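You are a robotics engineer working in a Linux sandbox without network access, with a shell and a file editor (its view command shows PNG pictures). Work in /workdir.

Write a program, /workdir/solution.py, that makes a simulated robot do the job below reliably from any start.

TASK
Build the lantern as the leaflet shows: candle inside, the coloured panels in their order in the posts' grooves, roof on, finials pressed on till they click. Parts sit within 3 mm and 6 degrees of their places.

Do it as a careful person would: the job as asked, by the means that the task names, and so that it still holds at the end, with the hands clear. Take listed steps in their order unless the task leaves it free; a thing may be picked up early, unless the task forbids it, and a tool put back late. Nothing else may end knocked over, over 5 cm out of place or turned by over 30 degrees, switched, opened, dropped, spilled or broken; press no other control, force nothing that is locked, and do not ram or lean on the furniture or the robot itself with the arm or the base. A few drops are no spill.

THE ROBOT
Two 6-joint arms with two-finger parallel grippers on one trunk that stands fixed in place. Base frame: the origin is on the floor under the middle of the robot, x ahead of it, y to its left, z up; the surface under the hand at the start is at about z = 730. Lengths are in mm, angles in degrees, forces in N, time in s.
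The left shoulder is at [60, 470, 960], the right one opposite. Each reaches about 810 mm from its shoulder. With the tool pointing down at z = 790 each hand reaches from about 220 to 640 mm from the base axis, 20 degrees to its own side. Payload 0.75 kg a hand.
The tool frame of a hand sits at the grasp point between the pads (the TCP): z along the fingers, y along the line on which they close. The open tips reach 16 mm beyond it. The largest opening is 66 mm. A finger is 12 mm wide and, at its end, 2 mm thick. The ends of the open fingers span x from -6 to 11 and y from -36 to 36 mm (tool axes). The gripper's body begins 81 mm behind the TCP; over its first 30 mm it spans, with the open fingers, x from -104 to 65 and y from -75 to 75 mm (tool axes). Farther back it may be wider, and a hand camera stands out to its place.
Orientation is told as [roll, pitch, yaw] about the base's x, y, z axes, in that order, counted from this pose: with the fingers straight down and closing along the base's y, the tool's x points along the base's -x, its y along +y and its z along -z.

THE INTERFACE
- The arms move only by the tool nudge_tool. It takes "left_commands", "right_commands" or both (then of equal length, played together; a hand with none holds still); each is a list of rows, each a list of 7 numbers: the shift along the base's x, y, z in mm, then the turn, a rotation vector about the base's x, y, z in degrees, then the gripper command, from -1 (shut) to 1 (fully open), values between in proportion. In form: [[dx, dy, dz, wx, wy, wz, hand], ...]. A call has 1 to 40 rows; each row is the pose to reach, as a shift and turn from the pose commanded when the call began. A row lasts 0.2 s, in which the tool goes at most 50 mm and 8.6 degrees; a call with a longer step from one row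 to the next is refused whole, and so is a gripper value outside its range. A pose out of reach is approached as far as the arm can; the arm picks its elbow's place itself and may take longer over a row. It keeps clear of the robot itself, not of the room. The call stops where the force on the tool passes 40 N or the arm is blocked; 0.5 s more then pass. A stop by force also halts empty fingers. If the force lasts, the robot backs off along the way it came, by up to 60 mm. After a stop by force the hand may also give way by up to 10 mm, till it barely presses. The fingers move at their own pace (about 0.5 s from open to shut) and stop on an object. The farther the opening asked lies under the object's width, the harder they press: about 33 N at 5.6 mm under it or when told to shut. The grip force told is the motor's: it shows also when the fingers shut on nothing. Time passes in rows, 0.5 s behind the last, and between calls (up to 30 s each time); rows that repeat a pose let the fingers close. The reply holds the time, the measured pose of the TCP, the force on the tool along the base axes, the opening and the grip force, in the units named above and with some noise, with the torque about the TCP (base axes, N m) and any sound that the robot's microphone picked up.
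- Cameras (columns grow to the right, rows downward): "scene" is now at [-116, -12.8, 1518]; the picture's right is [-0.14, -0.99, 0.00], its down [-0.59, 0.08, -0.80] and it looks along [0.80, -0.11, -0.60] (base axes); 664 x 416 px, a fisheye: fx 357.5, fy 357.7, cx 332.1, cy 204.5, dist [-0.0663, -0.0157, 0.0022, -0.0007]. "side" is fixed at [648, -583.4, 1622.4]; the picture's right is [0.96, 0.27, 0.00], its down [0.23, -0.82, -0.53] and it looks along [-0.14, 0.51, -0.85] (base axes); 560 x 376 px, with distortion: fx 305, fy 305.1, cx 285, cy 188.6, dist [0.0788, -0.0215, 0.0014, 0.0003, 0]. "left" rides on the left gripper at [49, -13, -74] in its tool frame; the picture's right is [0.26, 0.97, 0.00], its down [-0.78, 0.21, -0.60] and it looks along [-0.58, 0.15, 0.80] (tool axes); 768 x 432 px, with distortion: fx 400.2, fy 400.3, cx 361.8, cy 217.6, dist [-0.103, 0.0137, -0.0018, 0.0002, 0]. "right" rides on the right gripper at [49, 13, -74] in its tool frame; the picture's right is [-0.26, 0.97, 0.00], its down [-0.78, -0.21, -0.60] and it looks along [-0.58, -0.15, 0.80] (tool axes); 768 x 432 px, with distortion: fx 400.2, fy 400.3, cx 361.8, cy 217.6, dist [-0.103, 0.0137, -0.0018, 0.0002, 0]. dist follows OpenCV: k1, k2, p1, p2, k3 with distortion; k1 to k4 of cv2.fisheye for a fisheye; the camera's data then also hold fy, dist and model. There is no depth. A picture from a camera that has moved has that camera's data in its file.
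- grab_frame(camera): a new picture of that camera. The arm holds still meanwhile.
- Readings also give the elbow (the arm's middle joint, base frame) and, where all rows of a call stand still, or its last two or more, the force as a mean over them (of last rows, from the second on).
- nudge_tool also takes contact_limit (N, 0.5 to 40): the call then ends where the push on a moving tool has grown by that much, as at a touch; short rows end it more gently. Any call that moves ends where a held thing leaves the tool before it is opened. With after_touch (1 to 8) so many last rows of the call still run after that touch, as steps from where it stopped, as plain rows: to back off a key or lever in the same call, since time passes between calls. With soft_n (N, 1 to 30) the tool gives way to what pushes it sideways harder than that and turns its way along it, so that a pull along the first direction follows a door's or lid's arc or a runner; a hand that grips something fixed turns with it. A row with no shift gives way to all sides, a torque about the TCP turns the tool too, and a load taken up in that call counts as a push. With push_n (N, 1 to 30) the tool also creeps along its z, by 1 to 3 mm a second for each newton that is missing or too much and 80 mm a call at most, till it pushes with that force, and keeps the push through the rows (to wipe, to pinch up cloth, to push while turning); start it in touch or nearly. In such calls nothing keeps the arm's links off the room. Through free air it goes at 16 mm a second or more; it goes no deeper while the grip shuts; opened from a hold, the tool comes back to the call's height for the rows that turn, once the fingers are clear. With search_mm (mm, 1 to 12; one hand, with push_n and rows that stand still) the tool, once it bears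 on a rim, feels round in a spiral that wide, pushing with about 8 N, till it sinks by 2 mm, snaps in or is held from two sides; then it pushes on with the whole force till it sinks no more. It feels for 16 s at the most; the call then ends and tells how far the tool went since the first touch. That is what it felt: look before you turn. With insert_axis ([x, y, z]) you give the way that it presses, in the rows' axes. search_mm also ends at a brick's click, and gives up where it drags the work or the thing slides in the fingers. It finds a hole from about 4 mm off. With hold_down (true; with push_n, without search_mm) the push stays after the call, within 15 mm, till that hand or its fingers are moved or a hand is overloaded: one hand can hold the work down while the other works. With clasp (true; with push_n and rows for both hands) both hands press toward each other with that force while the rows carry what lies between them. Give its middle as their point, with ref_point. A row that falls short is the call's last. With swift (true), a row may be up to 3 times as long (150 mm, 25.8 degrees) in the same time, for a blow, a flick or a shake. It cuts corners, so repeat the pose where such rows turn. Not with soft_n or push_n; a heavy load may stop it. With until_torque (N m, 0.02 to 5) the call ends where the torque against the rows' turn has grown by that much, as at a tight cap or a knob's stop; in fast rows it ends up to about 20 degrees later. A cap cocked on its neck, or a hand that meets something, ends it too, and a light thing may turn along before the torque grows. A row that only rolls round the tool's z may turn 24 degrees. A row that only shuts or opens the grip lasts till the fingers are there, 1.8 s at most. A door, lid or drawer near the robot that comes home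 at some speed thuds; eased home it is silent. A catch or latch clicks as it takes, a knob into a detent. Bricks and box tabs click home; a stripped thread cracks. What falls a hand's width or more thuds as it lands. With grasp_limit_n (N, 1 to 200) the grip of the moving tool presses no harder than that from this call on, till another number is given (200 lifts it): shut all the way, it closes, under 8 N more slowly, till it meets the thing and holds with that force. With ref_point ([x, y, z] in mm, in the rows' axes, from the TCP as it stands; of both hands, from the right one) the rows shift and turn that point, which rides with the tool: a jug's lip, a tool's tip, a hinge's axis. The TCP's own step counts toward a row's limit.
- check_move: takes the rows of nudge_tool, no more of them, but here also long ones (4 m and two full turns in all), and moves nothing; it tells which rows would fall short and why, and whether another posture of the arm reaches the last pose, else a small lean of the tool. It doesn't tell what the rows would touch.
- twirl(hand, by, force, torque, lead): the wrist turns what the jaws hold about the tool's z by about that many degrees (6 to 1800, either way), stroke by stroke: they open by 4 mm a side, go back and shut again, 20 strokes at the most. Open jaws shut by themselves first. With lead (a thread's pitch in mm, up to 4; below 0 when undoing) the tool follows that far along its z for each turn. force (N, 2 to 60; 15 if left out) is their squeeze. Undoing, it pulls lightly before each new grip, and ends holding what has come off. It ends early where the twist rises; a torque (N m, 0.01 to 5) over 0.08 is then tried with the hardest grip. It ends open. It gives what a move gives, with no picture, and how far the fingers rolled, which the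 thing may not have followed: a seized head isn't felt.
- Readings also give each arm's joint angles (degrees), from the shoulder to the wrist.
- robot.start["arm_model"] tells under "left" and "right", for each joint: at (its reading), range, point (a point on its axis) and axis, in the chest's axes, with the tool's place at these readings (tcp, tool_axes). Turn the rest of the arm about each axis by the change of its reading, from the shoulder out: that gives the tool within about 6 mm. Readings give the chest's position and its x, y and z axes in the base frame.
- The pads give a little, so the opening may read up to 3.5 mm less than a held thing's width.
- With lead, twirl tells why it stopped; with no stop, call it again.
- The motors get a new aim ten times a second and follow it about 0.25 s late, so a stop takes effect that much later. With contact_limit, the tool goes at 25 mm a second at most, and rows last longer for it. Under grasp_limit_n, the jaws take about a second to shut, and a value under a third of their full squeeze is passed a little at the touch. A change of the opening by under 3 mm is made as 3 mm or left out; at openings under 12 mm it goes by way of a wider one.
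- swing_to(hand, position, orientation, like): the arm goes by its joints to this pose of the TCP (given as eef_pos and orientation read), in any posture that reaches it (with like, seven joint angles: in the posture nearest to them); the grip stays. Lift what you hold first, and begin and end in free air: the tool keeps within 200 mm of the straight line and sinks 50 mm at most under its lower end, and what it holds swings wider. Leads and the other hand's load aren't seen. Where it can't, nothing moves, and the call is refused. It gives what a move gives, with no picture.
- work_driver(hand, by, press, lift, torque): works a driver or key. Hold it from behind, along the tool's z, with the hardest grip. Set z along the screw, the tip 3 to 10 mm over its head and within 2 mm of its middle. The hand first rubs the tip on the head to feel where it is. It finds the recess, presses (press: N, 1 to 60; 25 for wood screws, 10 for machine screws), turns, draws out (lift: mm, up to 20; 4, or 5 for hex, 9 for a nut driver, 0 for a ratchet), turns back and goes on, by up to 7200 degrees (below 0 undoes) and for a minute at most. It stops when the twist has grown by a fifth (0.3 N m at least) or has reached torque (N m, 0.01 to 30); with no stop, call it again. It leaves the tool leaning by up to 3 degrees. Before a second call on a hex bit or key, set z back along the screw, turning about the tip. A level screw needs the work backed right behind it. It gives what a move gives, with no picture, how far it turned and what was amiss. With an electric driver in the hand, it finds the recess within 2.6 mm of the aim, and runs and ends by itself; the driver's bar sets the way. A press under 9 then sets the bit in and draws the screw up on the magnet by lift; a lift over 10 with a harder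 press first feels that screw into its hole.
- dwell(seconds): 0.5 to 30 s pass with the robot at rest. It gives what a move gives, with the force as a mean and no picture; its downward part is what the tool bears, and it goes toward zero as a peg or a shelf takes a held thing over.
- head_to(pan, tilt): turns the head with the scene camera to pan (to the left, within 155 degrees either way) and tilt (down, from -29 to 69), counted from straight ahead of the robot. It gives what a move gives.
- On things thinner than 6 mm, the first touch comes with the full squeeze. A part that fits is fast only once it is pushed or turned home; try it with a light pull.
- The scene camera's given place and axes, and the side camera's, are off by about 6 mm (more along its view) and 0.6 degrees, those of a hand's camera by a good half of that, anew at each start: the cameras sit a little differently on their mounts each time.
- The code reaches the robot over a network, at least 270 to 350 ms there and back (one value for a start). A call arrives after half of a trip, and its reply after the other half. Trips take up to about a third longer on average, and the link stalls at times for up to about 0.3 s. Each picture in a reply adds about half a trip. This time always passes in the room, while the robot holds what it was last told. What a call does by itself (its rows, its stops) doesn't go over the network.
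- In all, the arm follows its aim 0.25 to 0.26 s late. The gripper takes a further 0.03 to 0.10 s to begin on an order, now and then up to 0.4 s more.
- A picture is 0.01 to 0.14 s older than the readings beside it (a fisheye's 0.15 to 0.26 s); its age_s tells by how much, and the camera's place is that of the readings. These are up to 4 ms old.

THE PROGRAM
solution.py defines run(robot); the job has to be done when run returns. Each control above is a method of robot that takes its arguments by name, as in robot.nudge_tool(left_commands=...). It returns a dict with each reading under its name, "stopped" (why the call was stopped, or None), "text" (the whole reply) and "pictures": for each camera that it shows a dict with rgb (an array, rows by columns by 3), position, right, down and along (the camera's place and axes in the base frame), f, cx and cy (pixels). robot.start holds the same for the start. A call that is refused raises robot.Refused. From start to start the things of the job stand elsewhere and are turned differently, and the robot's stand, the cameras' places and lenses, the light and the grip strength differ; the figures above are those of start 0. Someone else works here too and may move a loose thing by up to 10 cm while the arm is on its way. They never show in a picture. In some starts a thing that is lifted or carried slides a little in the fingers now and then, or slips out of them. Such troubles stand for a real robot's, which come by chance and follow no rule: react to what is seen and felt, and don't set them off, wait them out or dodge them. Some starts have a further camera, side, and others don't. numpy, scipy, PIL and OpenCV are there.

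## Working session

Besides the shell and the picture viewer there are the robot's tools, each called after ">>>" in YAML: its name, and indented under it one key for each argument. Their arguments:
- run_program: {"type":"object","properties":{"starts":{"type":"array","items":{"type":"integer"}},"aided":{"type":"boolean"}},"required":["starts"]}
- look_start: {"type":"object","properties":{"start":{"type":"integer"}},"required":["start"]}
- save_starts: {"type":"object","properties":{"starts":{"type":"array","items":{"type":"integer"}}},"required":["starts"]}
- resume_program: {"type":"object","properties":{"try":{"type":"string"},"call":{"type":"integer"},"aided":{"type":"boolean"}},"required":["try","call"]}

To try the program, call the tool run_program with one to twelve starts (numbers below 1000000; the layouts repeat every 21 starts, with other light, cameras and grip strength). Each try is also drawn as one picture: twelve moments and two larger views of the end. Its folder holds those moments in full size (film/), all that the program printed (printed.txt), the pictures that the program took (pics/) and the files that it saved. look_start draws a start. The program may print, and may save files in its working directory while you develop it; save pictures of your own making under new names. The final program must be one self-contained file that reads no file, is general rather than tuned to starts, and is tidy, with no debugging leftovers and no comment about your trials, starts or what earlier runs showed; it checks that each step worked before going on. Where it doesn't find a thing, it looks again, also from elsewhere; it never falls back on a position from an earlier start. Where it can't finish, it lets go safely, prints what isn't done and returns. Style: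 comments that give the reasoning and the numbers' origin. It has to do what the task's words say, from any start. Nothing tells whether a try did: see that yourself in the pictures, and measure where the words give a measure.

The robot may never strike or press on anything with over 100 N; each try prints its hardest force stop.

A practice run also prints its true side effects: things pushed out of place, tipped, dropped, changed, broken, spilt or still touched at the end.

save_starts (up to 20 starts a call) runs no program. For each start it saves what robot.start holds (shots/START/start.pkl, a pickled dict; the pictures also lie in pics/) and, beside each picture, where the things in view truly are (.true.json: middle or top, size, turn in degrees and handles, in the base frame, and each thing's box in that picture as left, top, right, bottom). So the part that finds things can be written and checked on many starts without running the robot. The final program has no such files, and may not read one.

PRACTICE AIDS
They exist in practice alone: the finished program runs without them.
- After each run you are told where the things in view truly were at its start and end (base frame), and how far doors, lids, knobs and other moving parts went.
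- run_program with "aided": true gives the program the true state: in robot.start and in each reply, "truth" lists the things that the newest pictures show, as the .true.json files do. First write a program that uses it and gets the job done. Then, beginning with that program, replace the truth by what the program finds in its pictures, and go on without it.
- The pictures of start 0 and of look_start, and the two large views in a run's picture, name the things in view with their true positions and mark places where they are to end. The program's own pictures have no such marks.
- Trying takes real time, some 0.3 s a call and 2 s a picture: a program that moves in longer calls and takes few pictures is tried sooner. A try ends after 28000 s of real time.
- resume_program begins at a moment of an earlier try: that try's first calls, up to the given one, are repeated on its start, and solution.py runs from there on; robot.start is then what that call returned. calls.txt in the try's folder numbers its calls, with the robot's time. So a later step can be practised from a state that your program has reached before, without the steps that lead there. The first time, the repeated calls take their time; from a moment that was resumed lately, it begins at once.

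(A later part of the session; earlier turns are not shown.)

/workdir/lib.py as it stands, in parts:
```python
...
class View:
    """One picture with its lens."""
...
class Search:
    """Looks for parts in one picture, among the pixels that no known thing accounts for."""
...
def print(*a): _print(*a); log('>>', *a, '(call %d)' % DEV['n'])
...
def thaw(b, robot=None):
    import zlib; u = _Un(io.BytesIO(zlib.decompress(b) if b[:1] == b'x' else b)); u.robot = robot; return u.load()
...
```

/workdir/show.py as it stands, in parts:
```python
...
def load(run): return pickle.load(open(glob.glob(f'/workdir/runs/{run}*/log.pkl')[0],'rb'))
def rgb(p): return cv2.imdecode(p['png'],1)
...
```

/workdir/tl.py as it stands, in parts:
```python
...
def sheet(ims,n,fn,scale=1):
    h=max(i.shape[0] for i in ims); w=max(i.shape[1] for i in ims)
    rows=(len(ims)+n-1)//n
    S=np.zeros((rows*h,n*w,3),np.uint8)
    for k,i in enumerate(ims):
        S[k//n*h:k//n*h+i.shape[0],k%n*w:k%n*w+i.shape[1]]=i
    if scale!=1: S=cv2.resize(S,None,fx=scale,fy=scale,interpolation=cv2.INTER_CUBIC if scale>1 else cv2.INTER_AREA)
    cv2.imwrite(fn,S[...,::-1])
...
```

```bash
cd /workdir && cat src/p7_search.py src/p8_job.py
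```

```text
# ---------------------------------------------------------------------------
# Finding parts of which nothing is known
# ---------------------------------------------------------------------------

GRID = np.array(list(itertools.product(range(DECK_FRONT, FAR, 4), range(-SIDE, SIDE, 4), [0.0])))


def ramp(x, low, high):
    return np.clip((x - low) / (high - low), 0, 1)


def paint_maps(colours):
    """How much each pixel looks like each paint, from -1 to 1.

    The colours are told against the table's, which cancels the light's and the camera's cast.
    The ramps lie in the gaps between the paints' colours as measured that way."""
    light, red, yellow = np.moveaxis(colours, 2, 0)
    maps = {BRASS: ramp(yellow - red, 0.06, 0.2) * ramp(red, -0.1, 0.05),
            WOOD: ramp(red - 0.8 * yellow, 0.03, 0.13) * ramp(-red, -1.3, -1) * ramp(red, 0.05, 0.15),
            WHITE: ramp(-red - yellow, 0.09, 0.18) * ramp(light, -0.6, -0.2),
            RED: ramp(red, 0.8, 1.1),
            GREEN: ramp(-red, 0.1, 0.3) * ramp(yellow, 0.1, 0.3),
            BLUE: ramp(-yellow, 0.35, 0.5)}
    return 2 * np.array([maps[paint] for paint in sorted(maps)]) - 1


class Search:
    """Looks for parts in one picture, among the pixels that no known thing accounts for."""

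    def __init__(self, rig, view):
        self.rig, self.view, self.eye = rig, view, inv(view.camera.world())
        inside, uv = self.pixels(GRID + (0, 0, TABLE))
        colours = view.logs[uv[:, 1].astype(int), uv[:, 0].astype(int)]
        table = np.median(colours[colours[:, 0] > np.percentile(colours[:, 0], 80) - 0.5], 0)
        self.paints = paint_maps(view.logs - table)
        for shape, frame in rig.bodies():
            self.explain(shape, frame)
        # The table is the convex patch of its colour; doors and walls beyond it look like parts.
        bare = cv2.erode((np.abs(view.logs - table) < (0.35, 0.09, 0.09)).all(2).astype(np.uint8), np.ones((5, 5)))
        edge = ConvexHull(GRID[inside][view.sample(bare[None], 0, uv) > 0, :2]).equations
        self.spots = GRID[(GRID[:, :2] @ edge[:, :2].T + edge[:, 2]).max(1) < 10]

    def pixels(self, points):
        """Which of these points the picture holds, and their pixels."""
        X = apply(self.eye, points)
        uv = self.view.pixels(X)
        inside = (X[:, 2] > 50) & (uv > 0).all(1) & (uv < self.view.size - 1).all(1)
        return inside, uv[inside]

    def render(self, shape, T):
        """A picture of the shape at T that holds 1 + its paint, and 0 beside it."""
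        picture = np.zeros(self.paints.shape[1:], np.uint8)
        lumps = [(apply(self.eye @ T, corners), paint) for corners, paint in shape.lumps]
        for X, paint in sorted(lumps, key=lambda lump: -norm(lump[0].mean(0))):
            if X[:, 2].min() > 5:
                rim = cv2.convexHull(np.rint(16 * self.view.pixels(X)).astype(np.int32))
                cv2.fillConvexPoly(picture, rim, 1 + paint, shift=4)
        return picture

    def explain(self, shape, frame):
        """A known thing's pixels count neither for nor against another part."""
        self.paints[:, self.render(shape, frame.world()) > 0] = 0

    def rate(self, shape, T, moves=np.zeros((1, 2))):
        """How well the shape at T, moved by some pixels, has its paints inside and not round it (1 at best)."""
        picture = self.render(shape, T)
        near, far = (cv2.dilate(picture, np.ones((size, size))) > 0 for size in (3, 7))
        inside, halo = (cv2.findNonZero(mask.astype(np.uint8))[:, 0] for mask in (picture, far & ~near))
        inside, halo = inside[thinned(len(inside), 150)], halo[thinned(len(halo), 50)]
        paints = picture[inside[:, 1], inside[:, 0]] - 1
        inside = self.view.sample(self.paints, paints, inside + moves[:, None])
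        halo = self.view.sample(self.paints, np.bincount(paints).argmax(), halo + moves[:, None])

        def agreement(values):
            return values.sum(1) / (np.abs(values).sum(1) + 0.1 * values.shape[1])

        # Each paint that covers a fair share must be there by itself, too.
        each = [agreement(inside[:, paints == paint]) for paint in set(paints) if np.mean(paints == paint) > 0.15]
        return (agreement(inside) + np.min(each, 0)) / 2 - 0.4 * (1 + halo.mean(1))

    def candidates(self, shape, poses):
        """The best few of these poses, each tried all over the table."""
        telling = cv2.dilate(self.paints[[paint for _, paint in shape.lumps]].max(0), np.ones((3, 3)))[None]
        rated = []
        for T in poses:
            inside, uv = self.pixels(self.spots + apply(T, shape.middle()))
            likely = self.view.sample(telling, 0, uv) > 0.3
            spots, uv = self.spots[inside][likely], uv[likely]
            tiles = (uv // 48) @ (1, 100)   # within a tile, the part looks much the same
            for tile in set(tiles):
                here, pixels = spots[tiles == tile], uv[tiles == tile]
                k = np.argmin(norm(pixels - pixels.mean(0), axis=1))
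                scores = self.rate(shape, shift(*here[k]) @ T, pixels - pixels[k])
                rated.append((scores.max(), shift(*here[scores.argmax()]) @ T))
        return [T for score, T in sorted(rated, key=lambda r: -r[0])[:5] if score > 0]

    def best(self, part):
        """The score of the likeliest place for the part, its pose as it would rest there, and as fitted."""
        eye, best = self.eye, (-np.inf, None, None)
        self.rig.cover(self.view, part)
        for T in self.candidates(part.shape, part.kind.rests):
            fitted, _, found, _ = match(self.view, part.shape, eye @ T, np.diag(np.square(part.kind.doubts)))
            best = max(best, (self.rate(part.shape, inv(eye) @ fitted)[0] + min(found - 0.6, 0.2), T, fitted), key=lambda b: b[0])
        return best

    def find(self, parts):
        """Place as many of the parts as can be seen, the clearest first, since it may hide another."""
        parts = list(parts)
        while parts:
            (score, rest, fitted), part = max(((self.best(p), p) for p in {p.name: p for p in parts}.values()),
                                              key=lambda b: b[0][0])
            if score < 0.1:
                break
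            part.put(None, rest, part.kind.doubts)
            part.doubt((50, 50, 0, 0, 0, 0), inv(pose(rest[:3, :3])))   # where it lies is known from this picture alone
            self.rig.cover(self.view, part)
            expected, J, spread = self.rig.belief.relative(self.view.camera, part)
            T, information, _ = fit(self.view, part.shape, fitted, expected, spread)
            self.rig.belief.update(J, spread, untwist(inv(expected) @ T), information)
            part.doubt((2, 2, 0, 0, 0, 2), inv(pose(rest[:3, :3])))
            part.known, self.eye = True, inv(self.view.camera.world())
            self.explain(part.shape, part)
            parts.remove(part)


for kind, z, yaws, doubts in ((BASE, 0, range(-45, 45, 15), (4, 4, .5, .3, .3, 6)), (ROOF, 4, range(-45, 45, 15), (4, 4, 3, 1, 1, 6)), (PANEL, 4, range(0, 180, 15), (4, 4, 3, 2, .5, 6)),
    (POST, 19, (0, 45), (4, 4, 4, .7, .7, 15)), (HOLDER, 4, [0], (4, 4, 3, 4, 4, .1)), (CANDLE, 4, [0], (4, 4, 3, 4, 4, .1)), (FINIAL, 4, [0], (4, 4, 3, 1, 1, .1))):
    kind.rests, kind.doubts = [shift(z=TABLE + z) @ turn(z=yaw) for yaw in yaws], doubts
# ---------------------------------------------------------------------------
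# The job
# ---------------------------------------------------------------------------

SITE = 315, -12   # here both hands reach all of the lantern from above, well clear of the deck


def lantern(base):
    """The seats in the leaflet's order. The base's -x side, toward the robot, is the front."""
    def level(p):
        return pose(base.world()[:3, :3], p)

    def post(x, y):
        # Its grooves face the two neighbouring posts.
        return Seat("post", base, shift(x, y, BASE_TOP) @ turn(z=heading((x, y)) + 135), [0])

    def panel(colour, a, b):
        def between_grooves(A, B, z=0):
            p, q = apply(A, (0, 4, z)), apply(B, (4, 0, z))
            return shift(*(p + q) / 2 - (0, 0, z)) @ turn(z=heading(q - p))
        return Seat(colour + " panel", base, between_grooves(a.ideal, b.ideal), FLAT, [a, b],
                    lambda: between_grooves(a.part.world(), b.part.world()),
                    lambda: between_grooves(a.part.world(), b.part.world(), POST_TOP))

    def finial(seat):
        up = POST_TOP + ROOF_PLATE + 1
        return Seat("finial", base, seat.ideal @ shift(z=up), ROUND, [roof, seat], lambda: level(seat.part.at(z=up)))

    holder = Seat("holder", base, shift(z=BASE_TOP - HOLDER.entry), ROUND)
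    up = HOLDER_TOP - CANDLE.entry
    candle = Seat("candle", base, holder.ideal @ shift(z=up), ROUND, [holder], lambda: level(holder.part.at(z=up)))
    front_right, back_right, back_left, front_left = posts = [post(x, y) for x, y in square(PITCH)]
    # The leaflet reads "red in front, yellow right, green behind, blue left".
    panels = [panel("blue", front_left, back_left), panel("green", back_left, back_right),
              panel("yellow", back_right, front_right), panel("red", front_right, front_left)]
    roof = Seat("roof", base, shift(z=BASE_TOP + POST_TOP), SQUARE, posts,
                mouth=lambda: level(np.mean([s.part.at(z=PIN_TOP) for s in posts], 0) - (0, 0, ROOF.entry)))
    return [holder, candle, *posts, *panels, roof, *map(finial, posts)]


class Job:
    def __init__(self, robot):
        self.rig = rig = Rig(robot)
        kit = [("base", BASE, base_shape()), ("roof", ROOF, roof_shape()), ("holder", HOLDER, holder_shape()),
               ("candle", CANDLE, candle_shape())]
        kit += [(colour + " panel", PANEL, panel_shape(paint))
                for colour, paint in (("red", RED), ("green", GREEN), ("blue", BLUE), ("yellow", BRASS))]
        kit += 4 * [("post", POST, post_shape())] + 4 * [("finial", FINIAL, finial_shape())]
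        rig.parts = [Part(rig.belief, *item) for item in kit]
        self.base = rig.parts[0]
        self.seats = lantern(self.base)
        self.at_site = False
        self.fitting = None

    def loose(self):
        return [p for p in self.rig.parts[1:] if all(seat.part is not p for seat in self.seats)]

    def next_step(self):
        finials = [seat.part for seat in self.seats if seat.part and seat.part.kind is FINIAL]
        empty = [seat for seat in self.seats if not seat.part]
        if not self.at_site:
            return self.fetch_base
        if self.rig.clicks < len(finials):
            return functools.partial(self.press_home, finials)
        if self.fitting:
            return self.set_in
        if empty:   # like parts may go in any order
            return functools.partial(self.take, [seat for seat in empty if seat.name == empty[0].name])
        return None

    def build(self):
        self.rig.rest(*self.rig.arms)
        survey(self.rig)
        troubles = 0
        while step := self.next_step():
            try:
                step()
            except Trouble as trouble:
                troubles += 1
                if troubles > 5:
                    raise
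                print("Trying again:", trouble)
                self.recover(trouble)

    def inspect(self, arm, part, yaw, distance=200, lean=15):
        """Look at a part and its neighbours from close by."""
        rig = self.rig
        rig.face(arm, part.at(*part.shape.middle()), distance, lean, lambda y: abs(y - yaw) / 30, [part])
        view = rig.picture(arm)
        if not rig.see(view, part):
            raise Missing(part)
        for other in self.loose():
            if other is not part and other.known and norm(other.at() - part.at()) < 100:
                rig.see(view, other)

    def fetch_base(self):
        """Slide the base to the site, unless it is there. Two looks with each hand also calibrate the arms."""
        rig, base = self.rig, self.base
        find(rig, base)
        goal = shift(*SITE, base.at()[2])
        if norm(offset(base.world(), goal) * (1, 1, 0, 0, 0, 3)) < 30:
            for arm in rig.right, rig.left:
                self.inspect(arm, base, -30 * arm.sign, 240, 10)
                self.inspect(arm, base, -80 * arm.sign, 200, 20)
                rig.rest(arm)
            self.at_site = True
            return
        _, arm, grasp, _ = plan_grasp(rig, base, BASE, goal, [0])
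        if not arm:
            raise Trouble("no hand reaches the base")
        self.inspect(arm, base, -15 * arm.sign, 260, 10)
        self.inspect(arm, base, -45 * arm.sign, 210, 10)
        start = base.world()
        grip(rig, arm, base, grasp)
        corner = shift(x=SITE[0] - start[0, 3]) @ start   # out from between the trays first
        for T in tween(start, corner, 50) + tween(corner, goal, 50):
            arm.follow(T @ inv(base.local()), 10)
            check_grip(arm, base)
        let_go(arm, base, None)
        base.put(None, shift(*base.at()[:2], goal[2, 3]) @ turn(z=heading(base.world()[:3, 0])), (4, 4, 0.5, 0.2, 0.2, 3))

    def plan(self, seats):
        """The easiest move of those that leave the other like parts a good way into the other seats."""
        parts = [p for p in self.loose() if p.name == seats[0].name]
        plans = [[plan_grasp(self.rig, p, p.kind, s.place(), s.turns) for s in seats] for p in parts]
        costs = np.array([[min(plan[0], 20) for plan in row] for row in plans])
        i, j = min(zip(*linear_sum_assignment(costs)), key=lambda ij: costs[ij])
        if not plans[i][j][1]:
            raise Trouble(f"no hand can bring the {parts[i].name} to its place")
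        return parts[i], seats[j], *plans[i][j][1:]

    def take(self, seats):
        rig = self.rig
        for part in self.loose():
            if part.name == seats[0].name:
                find(rig, part)
        part, seat, arm, grasp, spin = self.plan(seats)
        yaw = heading(-(part.world() @ grasp)[:3, 0])
        rig.rest(rig.other(arm))
        part.doubt((2, 2, 0, 0, 0, 0))   # taking a neighbour may have shifted the tray
        self.inspect(arm, part, yaw - 60 * np.sign(yaw) * (part.kind is PANEL))
        grip(rig, arm, part, grasp)
        self.fitting = Fitting(rig, arm, part, seat, spin)
        self.lift()

    def lift(self):
        """Straight up, out of the rack or the lantern."""
        fitting = self.fitting
        inside = fitting.aside() < 20
        up = fitting.kind.clear + 10 - fitting.height() if inside else 30
        fitting.arm.follow(shift(z=max(up, 5)) @ fitting.arm.world(), 4)
        check_grip(fitting.arm, fitting.part)

    def set_in(self):
        rig, base, fitting = self.rig, self.base, self.fitting
        arm, part, seat = fitting.arm, fitting.part, fitting.seat
        fitting.enter()
        fitting.lower()
        let_go(arm, part, base)
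        self.fitting = None
        base.doubt((1, 1, 0, 0, 0, 0.7))
        if not rig.look(fitting.observer, *seat.guides(), part)[-1] or not seat.holds(part):
            rig.rest(fitting.observer)
            part.doubt((2, 2, 2, 2, 2, 2))
            self.inspect(arm, part, -45 * arm.sign, 220)
            rig.look(arm, *seat.guides(), part)
            if not seat.holds(part):
                raise Trouble(f"the {part.name} does not sit right")
        seat.fill(part)
        self.latest = part
        rig.rest(arm, fitting.observer)

    def press_home(self, finials):
        """Press the latest finial; if no click comes, it was home already and another one has let go."""
        for finial in sorted(finials, key=lambda p: p is not self.latest):
            press(self.rig, finial)
            if self.rig.clicks >= len(finials):
                return
        raise Trouble("a finial did not click")

    def recover(self, trouble):
        rig = self.rig
        if isinstance(trouble, Missing):
            part = trouble.part
            if part.parent in rig.arms:
                part.parent.open(part.kind.opening)
                self.fitting = None
            part.put(None, part.world(), np.zeros(6))
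            part.known = False
            for seat in self.seats:
                if seat.part is part:
                    seat.part = None
        elif self.fitting:
            self.lift()


def run(robot):
    job = Job(robot)
    job.build()
    job.rig.rest(*job.rig.arms)
```

```bash
cd /workdir && cat dev.py x5.py det_test.py show.py; ls; ls runs | tail -30; ls shots | head -50
```

```text
# ===== development hooks (not part of the final program) =====
import pickle, time, traceback, re, io, sys
np.set_printoptions(suppress=True, linewidth=200, precision=2)
DEV = dict(calls=[], pics=[], marks=[], truth={}, n=0, lines=[], job=None, shapes={}, keep=[])
def log(*a): DEV['lines'].append(' '.join(map(str, a)))
_print = print
def print(*a): _print(*a); log('>>', *a, '(call %d)' % DEV['n'])
def strip(r): return {k: v for k, v in r.items() if k not in ('pictures', 'text', 'arm_model')}
class Recorder:
    def __init__(s, robot):
        s._r = robot; s.start = robot.start; s.Refused = robot.Refused; s.note(robot.start)
    def note(s, r):
        if r.get('truth'): DEV['truth'] = r['truth']
    def __getattr__(s, name):
        def call(**kw):
            DEV['n'] += 1
            r = getattr(s._r, name)(**kw); s.note(r)
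            DEV['calls'].append(dict(n=DEV['n'], name=name, kw=kw, r=strip(r)))
            if name == 'grab_frame': DEV['raw'] = r['pictures'][kw['camera']]; DEV['rawtruth'] = r.get('truth')
            if r.get('heard') or r.get('stopped'): log('   [call %d]' % DEV['n'], 'heard', r.get('heard'), 'stopped', r.get('stopped'))
            return r
        return call
KINDS = 'BASE HOLDER CANDLE POST PANEL ROOF FINIAL ASTRIDE'.split()
class _Pk(pickle.Pickler):
    def persistent_id(s, o):
        if isinstance(o, Recorder): return 'robot'
        if isinstance(o, np.ndarray) and o.ndim == 3 and o.dtype == np.uint8: return 'rgb'
        if isinstance(o, type) and globals().get(o.__name__) is o and o.__module__ == Rig.__module__: return ('class', o.__name__)
        if isinstance(o, Shape): return ('shape', DEV['shapes'].get(id(o)))
        if isinstance(o, Kind): return ('kind', [k for k in KINDS if globals()[k] is o][0])
class _Un(pickle.Unpickler):
    def persistent_load(s, k):
        if k == 'robot': return s.robot
        if k == 'rgb': return None
        return None if k[1] is None else eval(k[1])
    def find_class(s, m, n): return globals()[n] if n in globals() and not m.startswith(('numpy', 'builtins', 'collections')) else super().find_class(m, n)
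for _n in [n for n in list(globals()) if n.endswith('_shape') and n != 'hand_shape']:
    @functools.lru_cache(None)
    def _w(*a, _f=globals()[_n], _n=_n):
        s = _f(*a); DEV['shapes'][id(s)] = '%s(*%r)' % (_n, a); DEV['keep'].append(s); return s
    globals()[_n] = _w
def freeze(o):
    import zlib; f = io.BytesIO(); _Pk(f).dump(o); return zlib.compress(f.getvalue(), 1)
def thaw(b, robot=None):
    import zlib; u = _Un(io.BytesIO(zlib.decompress(b) if b[:1] == b'x' else b)); u.robot = robot; return u.load()
def _hook():
    see, match0 = Rig.see, match
    def logged(self, v):
        if hasattr(v, 'log') or DEV.get('raw') is None: return v
        raw = DEV['raw']
        v.log = dict(n=DEV['n'], i=len(DEV['pics']), state=freeze(self), png=cv2.imencode('.png', raw['rgb'])[1], meta={k: x for k, x in raw.items() if k != 'rgb'}, fits=[], truth=DEV.get('rawtruth'),
                     cam=[n for n, c in (('left', self.left.camera), ('right', self.right.camera)) if c is v.camera] or ['scene'])
        DEV['pics'].append(v.log); return v
    for n in 'picture', 'overview': setattr(Rig, n, lambda self, *a, _f=getattr(Rig, n), **k: logged(self, _f(self, *a, **k)))
    def match2(view, shape, expected, spread, *a, **k):
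        t = time.process_time(); r = match0(view, shape, expected, spread, *a, **k)
        DEV['last'] = dict(expected=expected, spread=spread, T=r[0], info=r[1], found=r[2], surprise=r[3], more=r[4:], dt=time.process_time() - t,
            uv0=view.pixels(apply(expected, view.edges(shape, expected)[0])).astype(np.float32), uv=view.pixels(apply(r[0], view.edges(shape, r[0])[0])).astype(np.float32))
        return r
    def see2(self, view, frame, *a, **k):
        logged(self, view); DEV['last'] = None; r = see(self, view, frame, *a, **k); d = DEV['last']; name = getattr(frame, 'name', 'fingers'); i = view.log['i'] if hasattr(view, 'log') else -1
        if d and hasattr(view, 'log'): view.log['fits'].append(dict(d, name=name, ok=r))
        if d: log('   pic %d %s: %s found %.2f surprise %.1f n %d move %s %s' % (i, name, r, d['found'], d['surprise'], len(d['uv']), untwist(inv(d['expected']) @ d['T']).round(1), np.round(d['more'], 2) if d['more'] else ''))
        else: log('   pic %d %s: not in view' % (i, name))
        return r
    Rig.see = see2; globals()['match'] = match2
    def reporting(n, f):
        def g(self, *a, **k):
            r = f(self, *a, **k)
            log('  ', n, 'off', offset(self.goal(), self.part.world()).round(1), 'h %.1f a %.1f' % (self.height(), self.aside()), 'F', self.arm.force, 'call', DEV['n']); return r
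        return g
    for n in 'look', 'steer', 'rub', 'peck', 'watch': setattr(Fitting, n, reporting(n, getattr(Fitting, n)))
    plan, nxt, holds, press0, grip0 = Job.plan, Job.next_step, Seat.holds, press, grip
    def plan2(self, seats):
        t = time.process_time(); part, seat, arm, grasp, spin = r = plan(self, seats)
        log('  plan', part.name, part.at().round(), '->', seat.place()[:3, 3].round(), arm.side, 'lean %.0f' % tilt(grasp @ DOWN), 'pads', (grasp @ PADS)[:3, 3].round(), 'yaws', round(heading(-(part.world() @ grasp)[:3, 0])), round(heading(-(seat.place() @ turn(z=spin) @ grasp)[:3, 0])), '%.1fs' % (time.process_time() - t)); return r
    def nxt2(self):
        r = nxt(self); f = getattr(r, 'func', r); text = f.__name__ + ' ' + (self.fitting.part.name if self.fitting else r.args[0][0].name if hasattr(r, 'args') else '') if r else 'done'
        mark(self, text); return r
    def holds2(self, part): log('  RESULT', part.name, np.round(self.error(part), 1)); return holds(self, part)
    def press2(rig, finial):
        n = len(DEV['calls']); press0(rig, finial); C = [c['r'] for c in DEV['calls'][n:] if c['name'] == 'nudge_tool']
        F = [max(c['left_contact_force'][2], c['right_contact_force'][2]) for c in C]; log('  PRESS', np.round(F[-18:]).astype(int), 'clicks', rig.clicks); DEV.setdefault('press', []).append(round(max(F)))
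    def grip2(rig, arm, part, grasp):
        try: grip0(rig, arm, part, grasp)
        finally: log('  grip', arm.opening, rig.reply[arm.side + '_finger_force'], 'call', DEV['n'])
    Job.plan, Job.next_step, Seat.holds = plan2, nxt2, holds2; globals().update(press=press2, grip=grip2)
_hook()
def mark(job, text):
    f = job.fitting; rest = {k: v for k, v in vars(job).items() if k not in ('seats', 'fitting')}
    state = freeze((rest, [s.part for s in job.seats], f and (f.arm, f.part, job.seats.index(f.seat), f.spin)))
    DEV['marks'].append(dict(n=DEV['n'], text=text, state=state)); log('== call %d t %.0f: %s' % (DEV['n'], job.rig.reply['time'], text))
def revive(m, robot=None):
    rest, parts, f = thaw(m['state'], robot); job = Job.__new__(Job); vars(job).update(rest); job.seats = lantern(job.base)
    for s, p in zip(job.seats, parts): s.part = p
    job.fitting = f and Fitting(job.rig, f[0], f[1], job.seats[f[2]], f[3]); return job
def resume(robot, folder, n):
    job = revive([m for m in pickle.load(open('/workdir/runs/%s/log.pkl' % folder, 'rb'))['marks'] if m['n'] == n][-1], robot)
    DEV['n'] = n; job.rig.reply = robot.start
    for arm in job.rig.arms: arm.refresh()
    return job
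FROM = None; _run = run
def run(robot):
    t = time.process_time(); robot = Recorder(robot)
    try:
        if FROM:
            job = resume(robot, *FROM); Job.__init__ = lambda self, robot: vars(self).update(vars(job)); globals()['survey'] = lambda rig: None
            rest = Rig.rest; Rig.rest = lambda *a: setattr(Rig, 'rest', rest)
        globals().get('main', _run)(robot)
    except BaseException: text = traceback.format_exc(); log(text); _print(text[-200:])
    pickle.dump({k: DEV[k] for k in ('calls', 'pics', 'marks')}, open('log.pkl', 'wb')); open('dev.txt', 'w').write('\n'.join(DEV['lines']) + '\n')
    _print('cpu %.0f s, %d pictures, last: %s, press %s' % (time.process_time() - t, len(DEV['pics']), DEV['marks'] and DEV['marks'][-1]['text'], DEV.get('press')))
def true_pose(t):
    foot = t['foot_top_z'][0] + (TENON if 'post' in t['name'] else 0)
    return shift(*t['centre'][:2], foot) @ turn(z=(t['yaw'] + 45) % 90 - 45 if 'base' in t['name'] else t['yaw'])
def seed(rig, p, t):
    p.put(None, true_pose(t), (3, 3, 1, 2, .3, 2) if p.kind is PANEL else (3, 3, 2, 4, 4, 2) if p.kind in (HOLDER, CANDLE) else (3, 3, 1, .3, .3, 2)); p.known = True
def find(rig, part):
    if part.known: return
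    if DEV.get('surveyed'): rig.rest(*rig.arms); rig.overview()
    T = [t for t in DEV['truth'] if t['name'].endswith(part.name) and all(norm(p.at()[:2] - t['centre'][:2]) > 12 for p in rig.parts if p.known and p.name == part.name)]
    if DEV.get('surveyed'): print('FOUND', part.name, 'was', part.at().round(), [(t['centre'], t['yaw'], t['tilt']) for t in T])
    if not T or T[0]['tilt'] > 15:
        for arm in rig.arms:
            for yaw in (20, 70):
                try: rig.face(arm, (*T[0]['centre'][:2], 745), 260, 10, lambda y: abs(y + arm.sign * yaw) / 30); rig.picture(arm)
                except Exception: pass
            rig.rest(arm)
        raise RuntimeError('lying')
    seed(rig, part, T[0])
def survey(rig):
    rig.overview()
    for p in rig.parts: find(rig, p)
    DEV['surveyed'] = True
    for arm in rig.arms:
        for x, y, yaw in (540, 140, 20), (420, 280, -10):
            rig.face(arm, (x, y if arm is rig.left else -y - 150, 760), 330, 10, lambda a: abs(a + arm.sign * yaw) / 30); rig.picture(arm)
        rig.rest(arm)
from lib import *
from builtins import print
from show import load, rgb
import glob,os,tl,sys
exec(open('x5.py').read().split('def seed')[0])
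best0=Search.best; SC={}
def best(self,p):
    r=best0(self,p); SC.setdefault(p.name,[]).append(r[0]); return r
Search.best=best
def test(rig,v,truth,label):
    for p in rig.parts:
        if p.kind is PANEL: p.shape=panel_shape(dict(r=RED,g=GREEN,b=BLUE,y=BRASS)[p.name[0]])
    SC.clear(); t0=time.process_time(); S=Search(rig,v); acc={}
    for kind in ROOF,BASE,PANEL,POST,HOLDER,CANDLE,FINIAL: S.find([p for p in rig.parts if p.kind is kind])
    dt=time.process_time()-t0
    E={}
    for p in rig.parts:
        T=[true_pose(t) for t in truth if t['name'].endswith(p.name)]
        if p.known and T:
            T=min(T,key=lambda T:norm(T[:3,3]-p.at())); m=p.shape.corners.mean(0); per={BASE:90,ROOF:90,PANEL:180}.get(p.kind,1)
            E[p]=np.r_[apply(p.world(),m)-apply(T,m),(heading(p.world()[:3,0])-heading(T[:3,0])+per/2)%per-per/2]
    mean=np.median(list(E.values()),0)*(1,1,1,0); w=max(E,key=lambda p:norm(E[p][:3]-mean[:3]))
    second={}
    for p in {p.name:p for p in rig.parts}.values(): second[p.name]=best0(S,p)[0]
    lo={n:(min(s) if 'panel' not in n else s[-1]) for n,s in SC.items()}
    print(label,'%.0fs'%dt,'miss',[p.name for p in rig.parts if not p.known],'off',mean[:3].round(),'worst',w.name,(E[w]-mean).round(),'yaw %.0f'%max(abs(e[3]) for e in E.values()),
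          ' '.join('%s %d/%d'%(n[:3],100*max(lo[n],-.99),100*max(second[n],-.99)) for n in lo))
    return S
if __name__=='__main__':
  for f in sorted(glob.glob('runs/02[67]_start*'))[int(sys.argv[1])::int(sys.argv[2])]:
    L=load(os.path.basename(f)); p=L['pics'][0]
    rig=thaw(p['state']); v=View(dict(p['meta'],rgb=rgb(p))); v.camera=rig.head
    test(rig,v,p['truth'],f[-7:])
"show.py run i j k ... [-b x0,y0,x1,y1] [-k scale] [-n cols] [-r raw]"
import sys,glob,pickle,numpy as np,cv2
from tl import sheet
def load(run): return pickle.load(open(glob.glob(f'/workdir/runs/{run}*/log.pkl')[0],'rb'))
def rgb(p): return cv2.imdecode(p['png'],1)
def draw(p,i='',k=1,box=None,raw=False,gamma=.7,exp=True):
    im=rgb(p); h,w=im.shape[:2]; hand=p['cam'][0]!='scene'
    f=(lambda uv:[w-1,h-1]-uv) if hand else (lambda uv:uv)
    if hand: im=im[::-1,::-1]
    if box=='auto':
        U=np.vstack([f(d['uv']) for d in p['fits'] if d['name']!='fingers']); box=(*np.maximum(U.min(0)-20,0).astype(int),*np.minimum(U.max(0)+20,[w,h]).astype(int))
    box=box or (0,0,w,h)
    im=cv2.resize((255*(im[box[1]:box[3],box[0]:box[2]]/255.)**gamma).astype(np.uint8),None,fx=k,fy=k,interpolation=cv2.INTER_CUBIC if k>=1 else cv2.INTER_AREA)
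    for d in [] if raw else p['fits']:
        for key,c in ([('uv0',(0,120,255))] if exp and not d['ok'] else [])+[('uv',(0,255,0) if d['ok'] else (255,0,0))]:
            for u,v in (f(d[key])-box[:2]+.5)*k: cv2.circle(im,(int(u*16),int(v*16)),10,c,-1,cv2.LINE_AA,4)
    cv2.putText(im,f"{i} c{p['n']} {p['cam'][0]}",(4,14),0,.5,(0,255,255)); return im
if __name__=='__main__':
    import argparse; a=argparse.ArgumentParser(); a.add_argument('run'); a.add_argument('i',nargs='+',type=int); a.add_argument('-b'); a.add_argument('-k',type=float,default=1); a.add_argument('-n',type=int,default=2); a.add_argument('-r',action='store_true'); a.add_argument('-o',default='a'); a=a.parse_args()
    P=load(a.run)['pics']; box=a.b if a.b in(None,'auto') else tuple(map(int,a.b.split(',')))
    sheet([draw(P[i],i,a.k,box,a.r) for i in a.i],min(a.n,len(a.i)),f'/workdir/v/{a.o}.png')
build.sh
col.pkl
det_data.py
det_test.py
dev.py
dev_vis.py
err.pkl
ex_lib.py
kin.py
left.pkl
lib.py
meas.py
old
pics
q.py
runs
shots
show.py
solution.py
src
start0
tl.py
v
x1.py
x2.py
x3.py
x4.py
x5.py
013_start0
014_start0
015_start0
016_start0
017_start0
018_start0
019_start0
020_start0
021_start0
022_start0
023_start0
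024_start0
025_start2
025_start3
026_start1
026_start4
026_start5
026_start6
026_start7
026_start8
027_start10
027_start11
027_start12
027_start13
027_start15
027_start16
027_start17
027_start18
027_start19
027_start9
0
1
10
11
12
13
14
15
16
17
18
19
2
20
21
22
23
24
25
26
27
28
29
3
30
31
32
33
34
35
36
37
38
39
4
5
6
7
8
9
```

```bash
cd /workdir && mkdir -p bak && cp -r src bak/src_027 && python3 - <<'E'
from show import *
ims=[]
for r in ['027_start13','026_start1','027_start17','027_start9']:
    p=load(r)['pics'][0]; im=rgb(p); print(im.shape)
    ims.append(cv2.resize(im[60:330,130:560],None,fx=2.2,fy=2.2,interpolation=cv2.INTER_CUBIC))
sheet(ims,2,'v/a.png')
E
cat tl.py; which git
```

```text
(416, 664, 3)
(416, 664, 3)
(416, 664, 3)
(416, 664, 3)
import json,glob,pickle,numpy as np,cv2
def truth(s):
    out=[]
    for f in sorted(glob.glob(f'shots/{s}/pics/*.true.json')):
        for t in json.load(open(f))['things']:
            if not any(o['name']==t['name'] and o['centre']==t['centre'] for o in out): out.append(t)
    return out
def start(s): return pickle.load(open(f'shots/{s}/start.pkl','rb'))
def sheet(ims,n,fn,scale=1):
    h=max(i.shape[0] for i in ims); w=max(i.shape[1] for i in ims)
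    rows=(len(ims)+n-1)//n
    S=np.zeros((rows*h,n*w,3),np.uint8)
    for k,i in enumerate(ims):
        S[k//n*h:k//n*h+i.shape[0],k%n*w:k%n*w+i.shape[1]]=i
    if scale!=1: S=cv2.resize(S,None,fx=scale,fy=scale,interpolation=cv2.INTER_CUBIC if scale>1 else cv2.INTER_AREA)
    cv2.imwrite(fn,S[...,::-1])
COL=[(220,30,30),(30,160,30),(30,30,220),(200,150,0),(180,0,180),(0,170,170),(0,0,0),(120,120,120),(255,120,120),(100,200,255),(120,60,0),(0,90,0)]
def plot(series,w=1200,h=170,title='',dots=True,line=True):
    "series: list of (x,y) or y"
    S=[(np.arange(len(s)),np.asarray(s,float)) if not isinstance(s,tuple) else (np.asarray(s[0],float),np.asarray(s[1],float)) for s in series]
    X=np.concatenate([s[0] for s in S]); Y=np.concatenate([s[1] for s in S])
    x0,x1,y0,y1=np.nanmin(X),np.nanmax(X),np.nanmin(Y),np.nanmax(Y)
    if y1==y0:y1=y0+1
    im=np.full((h,w,3),255,np.uint8)
    fx=lambda x:50+(x-x0)/(x1-x0)*(w-60); fy=lambda y:h-18-(y-y0)/(y1-y0)*(h-26)
    def ticks(a,b,n):
        st=10**np.floor(np.log10((b-a)/n)); st*=[k for k in(1,2,5,10) if (b-a)/(st*k)<=n][0]
        return np.arange(np.ceil(a/st)*st,b+1e-9,st)
    for t in ticks(y0,y1,7):
        cv2.line(im,(50,int(fy(t))),(w,int(fy(t))),(210,)*3 if abs(t)>1e-9 else (120,)*3); cv2.putText(im,f'{t:.3g}' if abs(t)>1e-9 else '0',(2,int(fy(t))+4),0,.38,(0,0,0))
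    for t in ticks(x0,x1,max(4,w//90)):
        cv2.line(im,(int(fx(t)),0),(int(fx(t)),h-16),(225,)*3); cv2.putText(im,f'{t:.4g}',(int(fx(t))-8,h-4),0,.38,(0,0,0))
    for k,(x,y) in enumerate(S):
        P=np.stack([fx(x),fy(y)],1); P=P[np.isfinite(P).all(1)].astype(np.int32)
        if line: cv2.polylines(im,[P],False,COL[k%12],1,cv2.LINE_AA)
        if dots:
            for p in P: cv2.circle(im,tuple(int(v) for v in p),2,COL[k%12],-1)
    cv2.putText(im,title,(60,14),0,.45,(0,0,0))
    return imwhich: no git in (/usr/local/sbin:/usr/local/bin:/usr/sbin:/usr/bin:/sbin:/bin)
```

View /workdir/v/a.png

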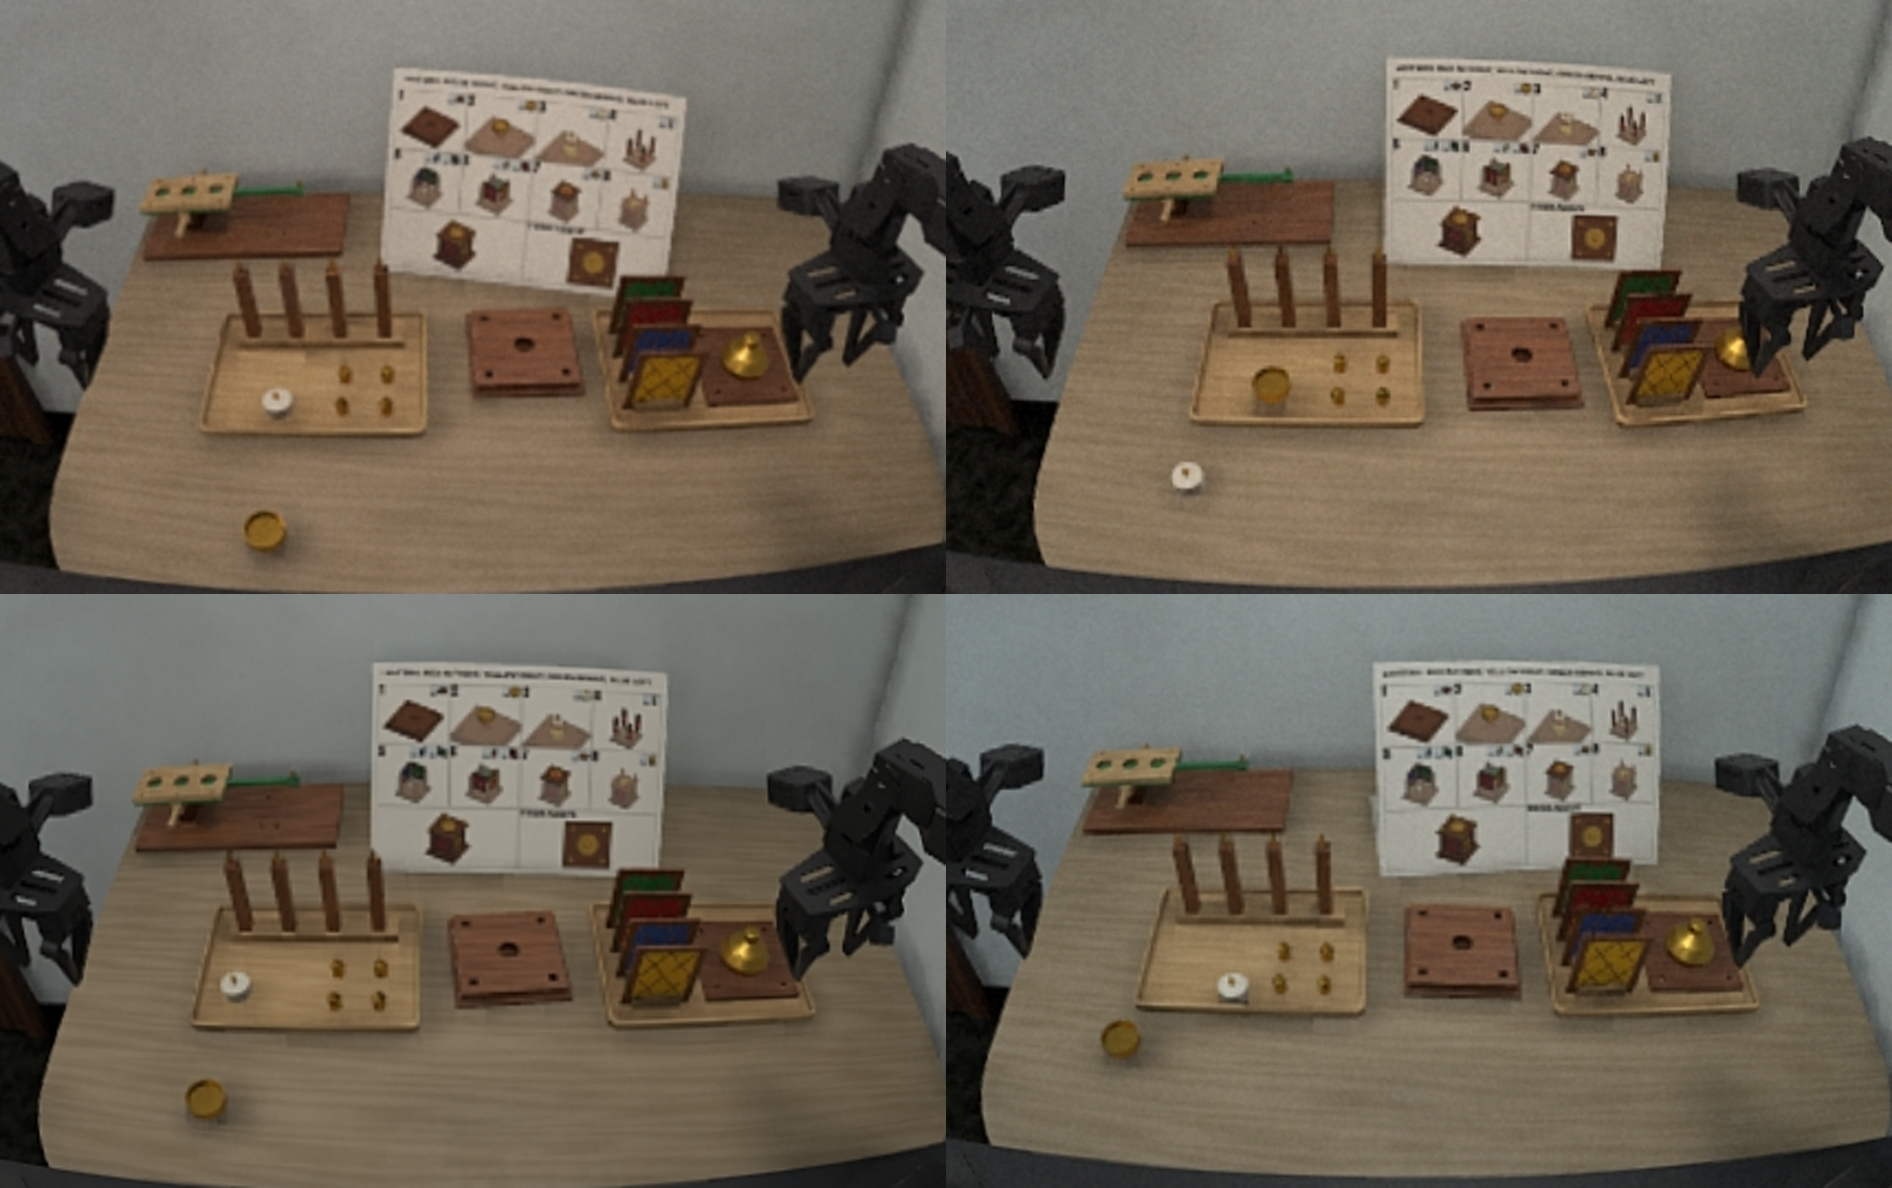

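```bash
cd /workdir && cat > q.py <<'E'
from det_test import *
ims=[]
for r in ['027_start13','026_start1','027_start17','027_start9']:
    p=load(r)['pics'][0]; rig=thaw(p['state']); v=View(dict(p['meta'],rgb=rgb(p))); v.camera=rig.head
    S=Search(rig,v); P=(S.paints+1)/2
    col=np.array([(140,70,30),(255,220,0),(255,255,255),(255,0,0),(0,255,0),(0,80,255)])
    m=np.einsum('khw,kc->hwc',P,col).clip(0,255).astype(np.uint8)
    for im in (rgb(p),m): ims.append(cv2.resize(im[170:270,390:510],None,fx=4,fy=4,interpolation=cv2.INTER_NEAREST))
    ims.append(cv2.resize(m[170:330,130:330],None,fx=2.4,fy=2.4,interpolation=cv2.INTER_NEAREST))
tl.sheet(ims,3,'v/a.png')
E
python3 q.py
```

```text
(no output)
```

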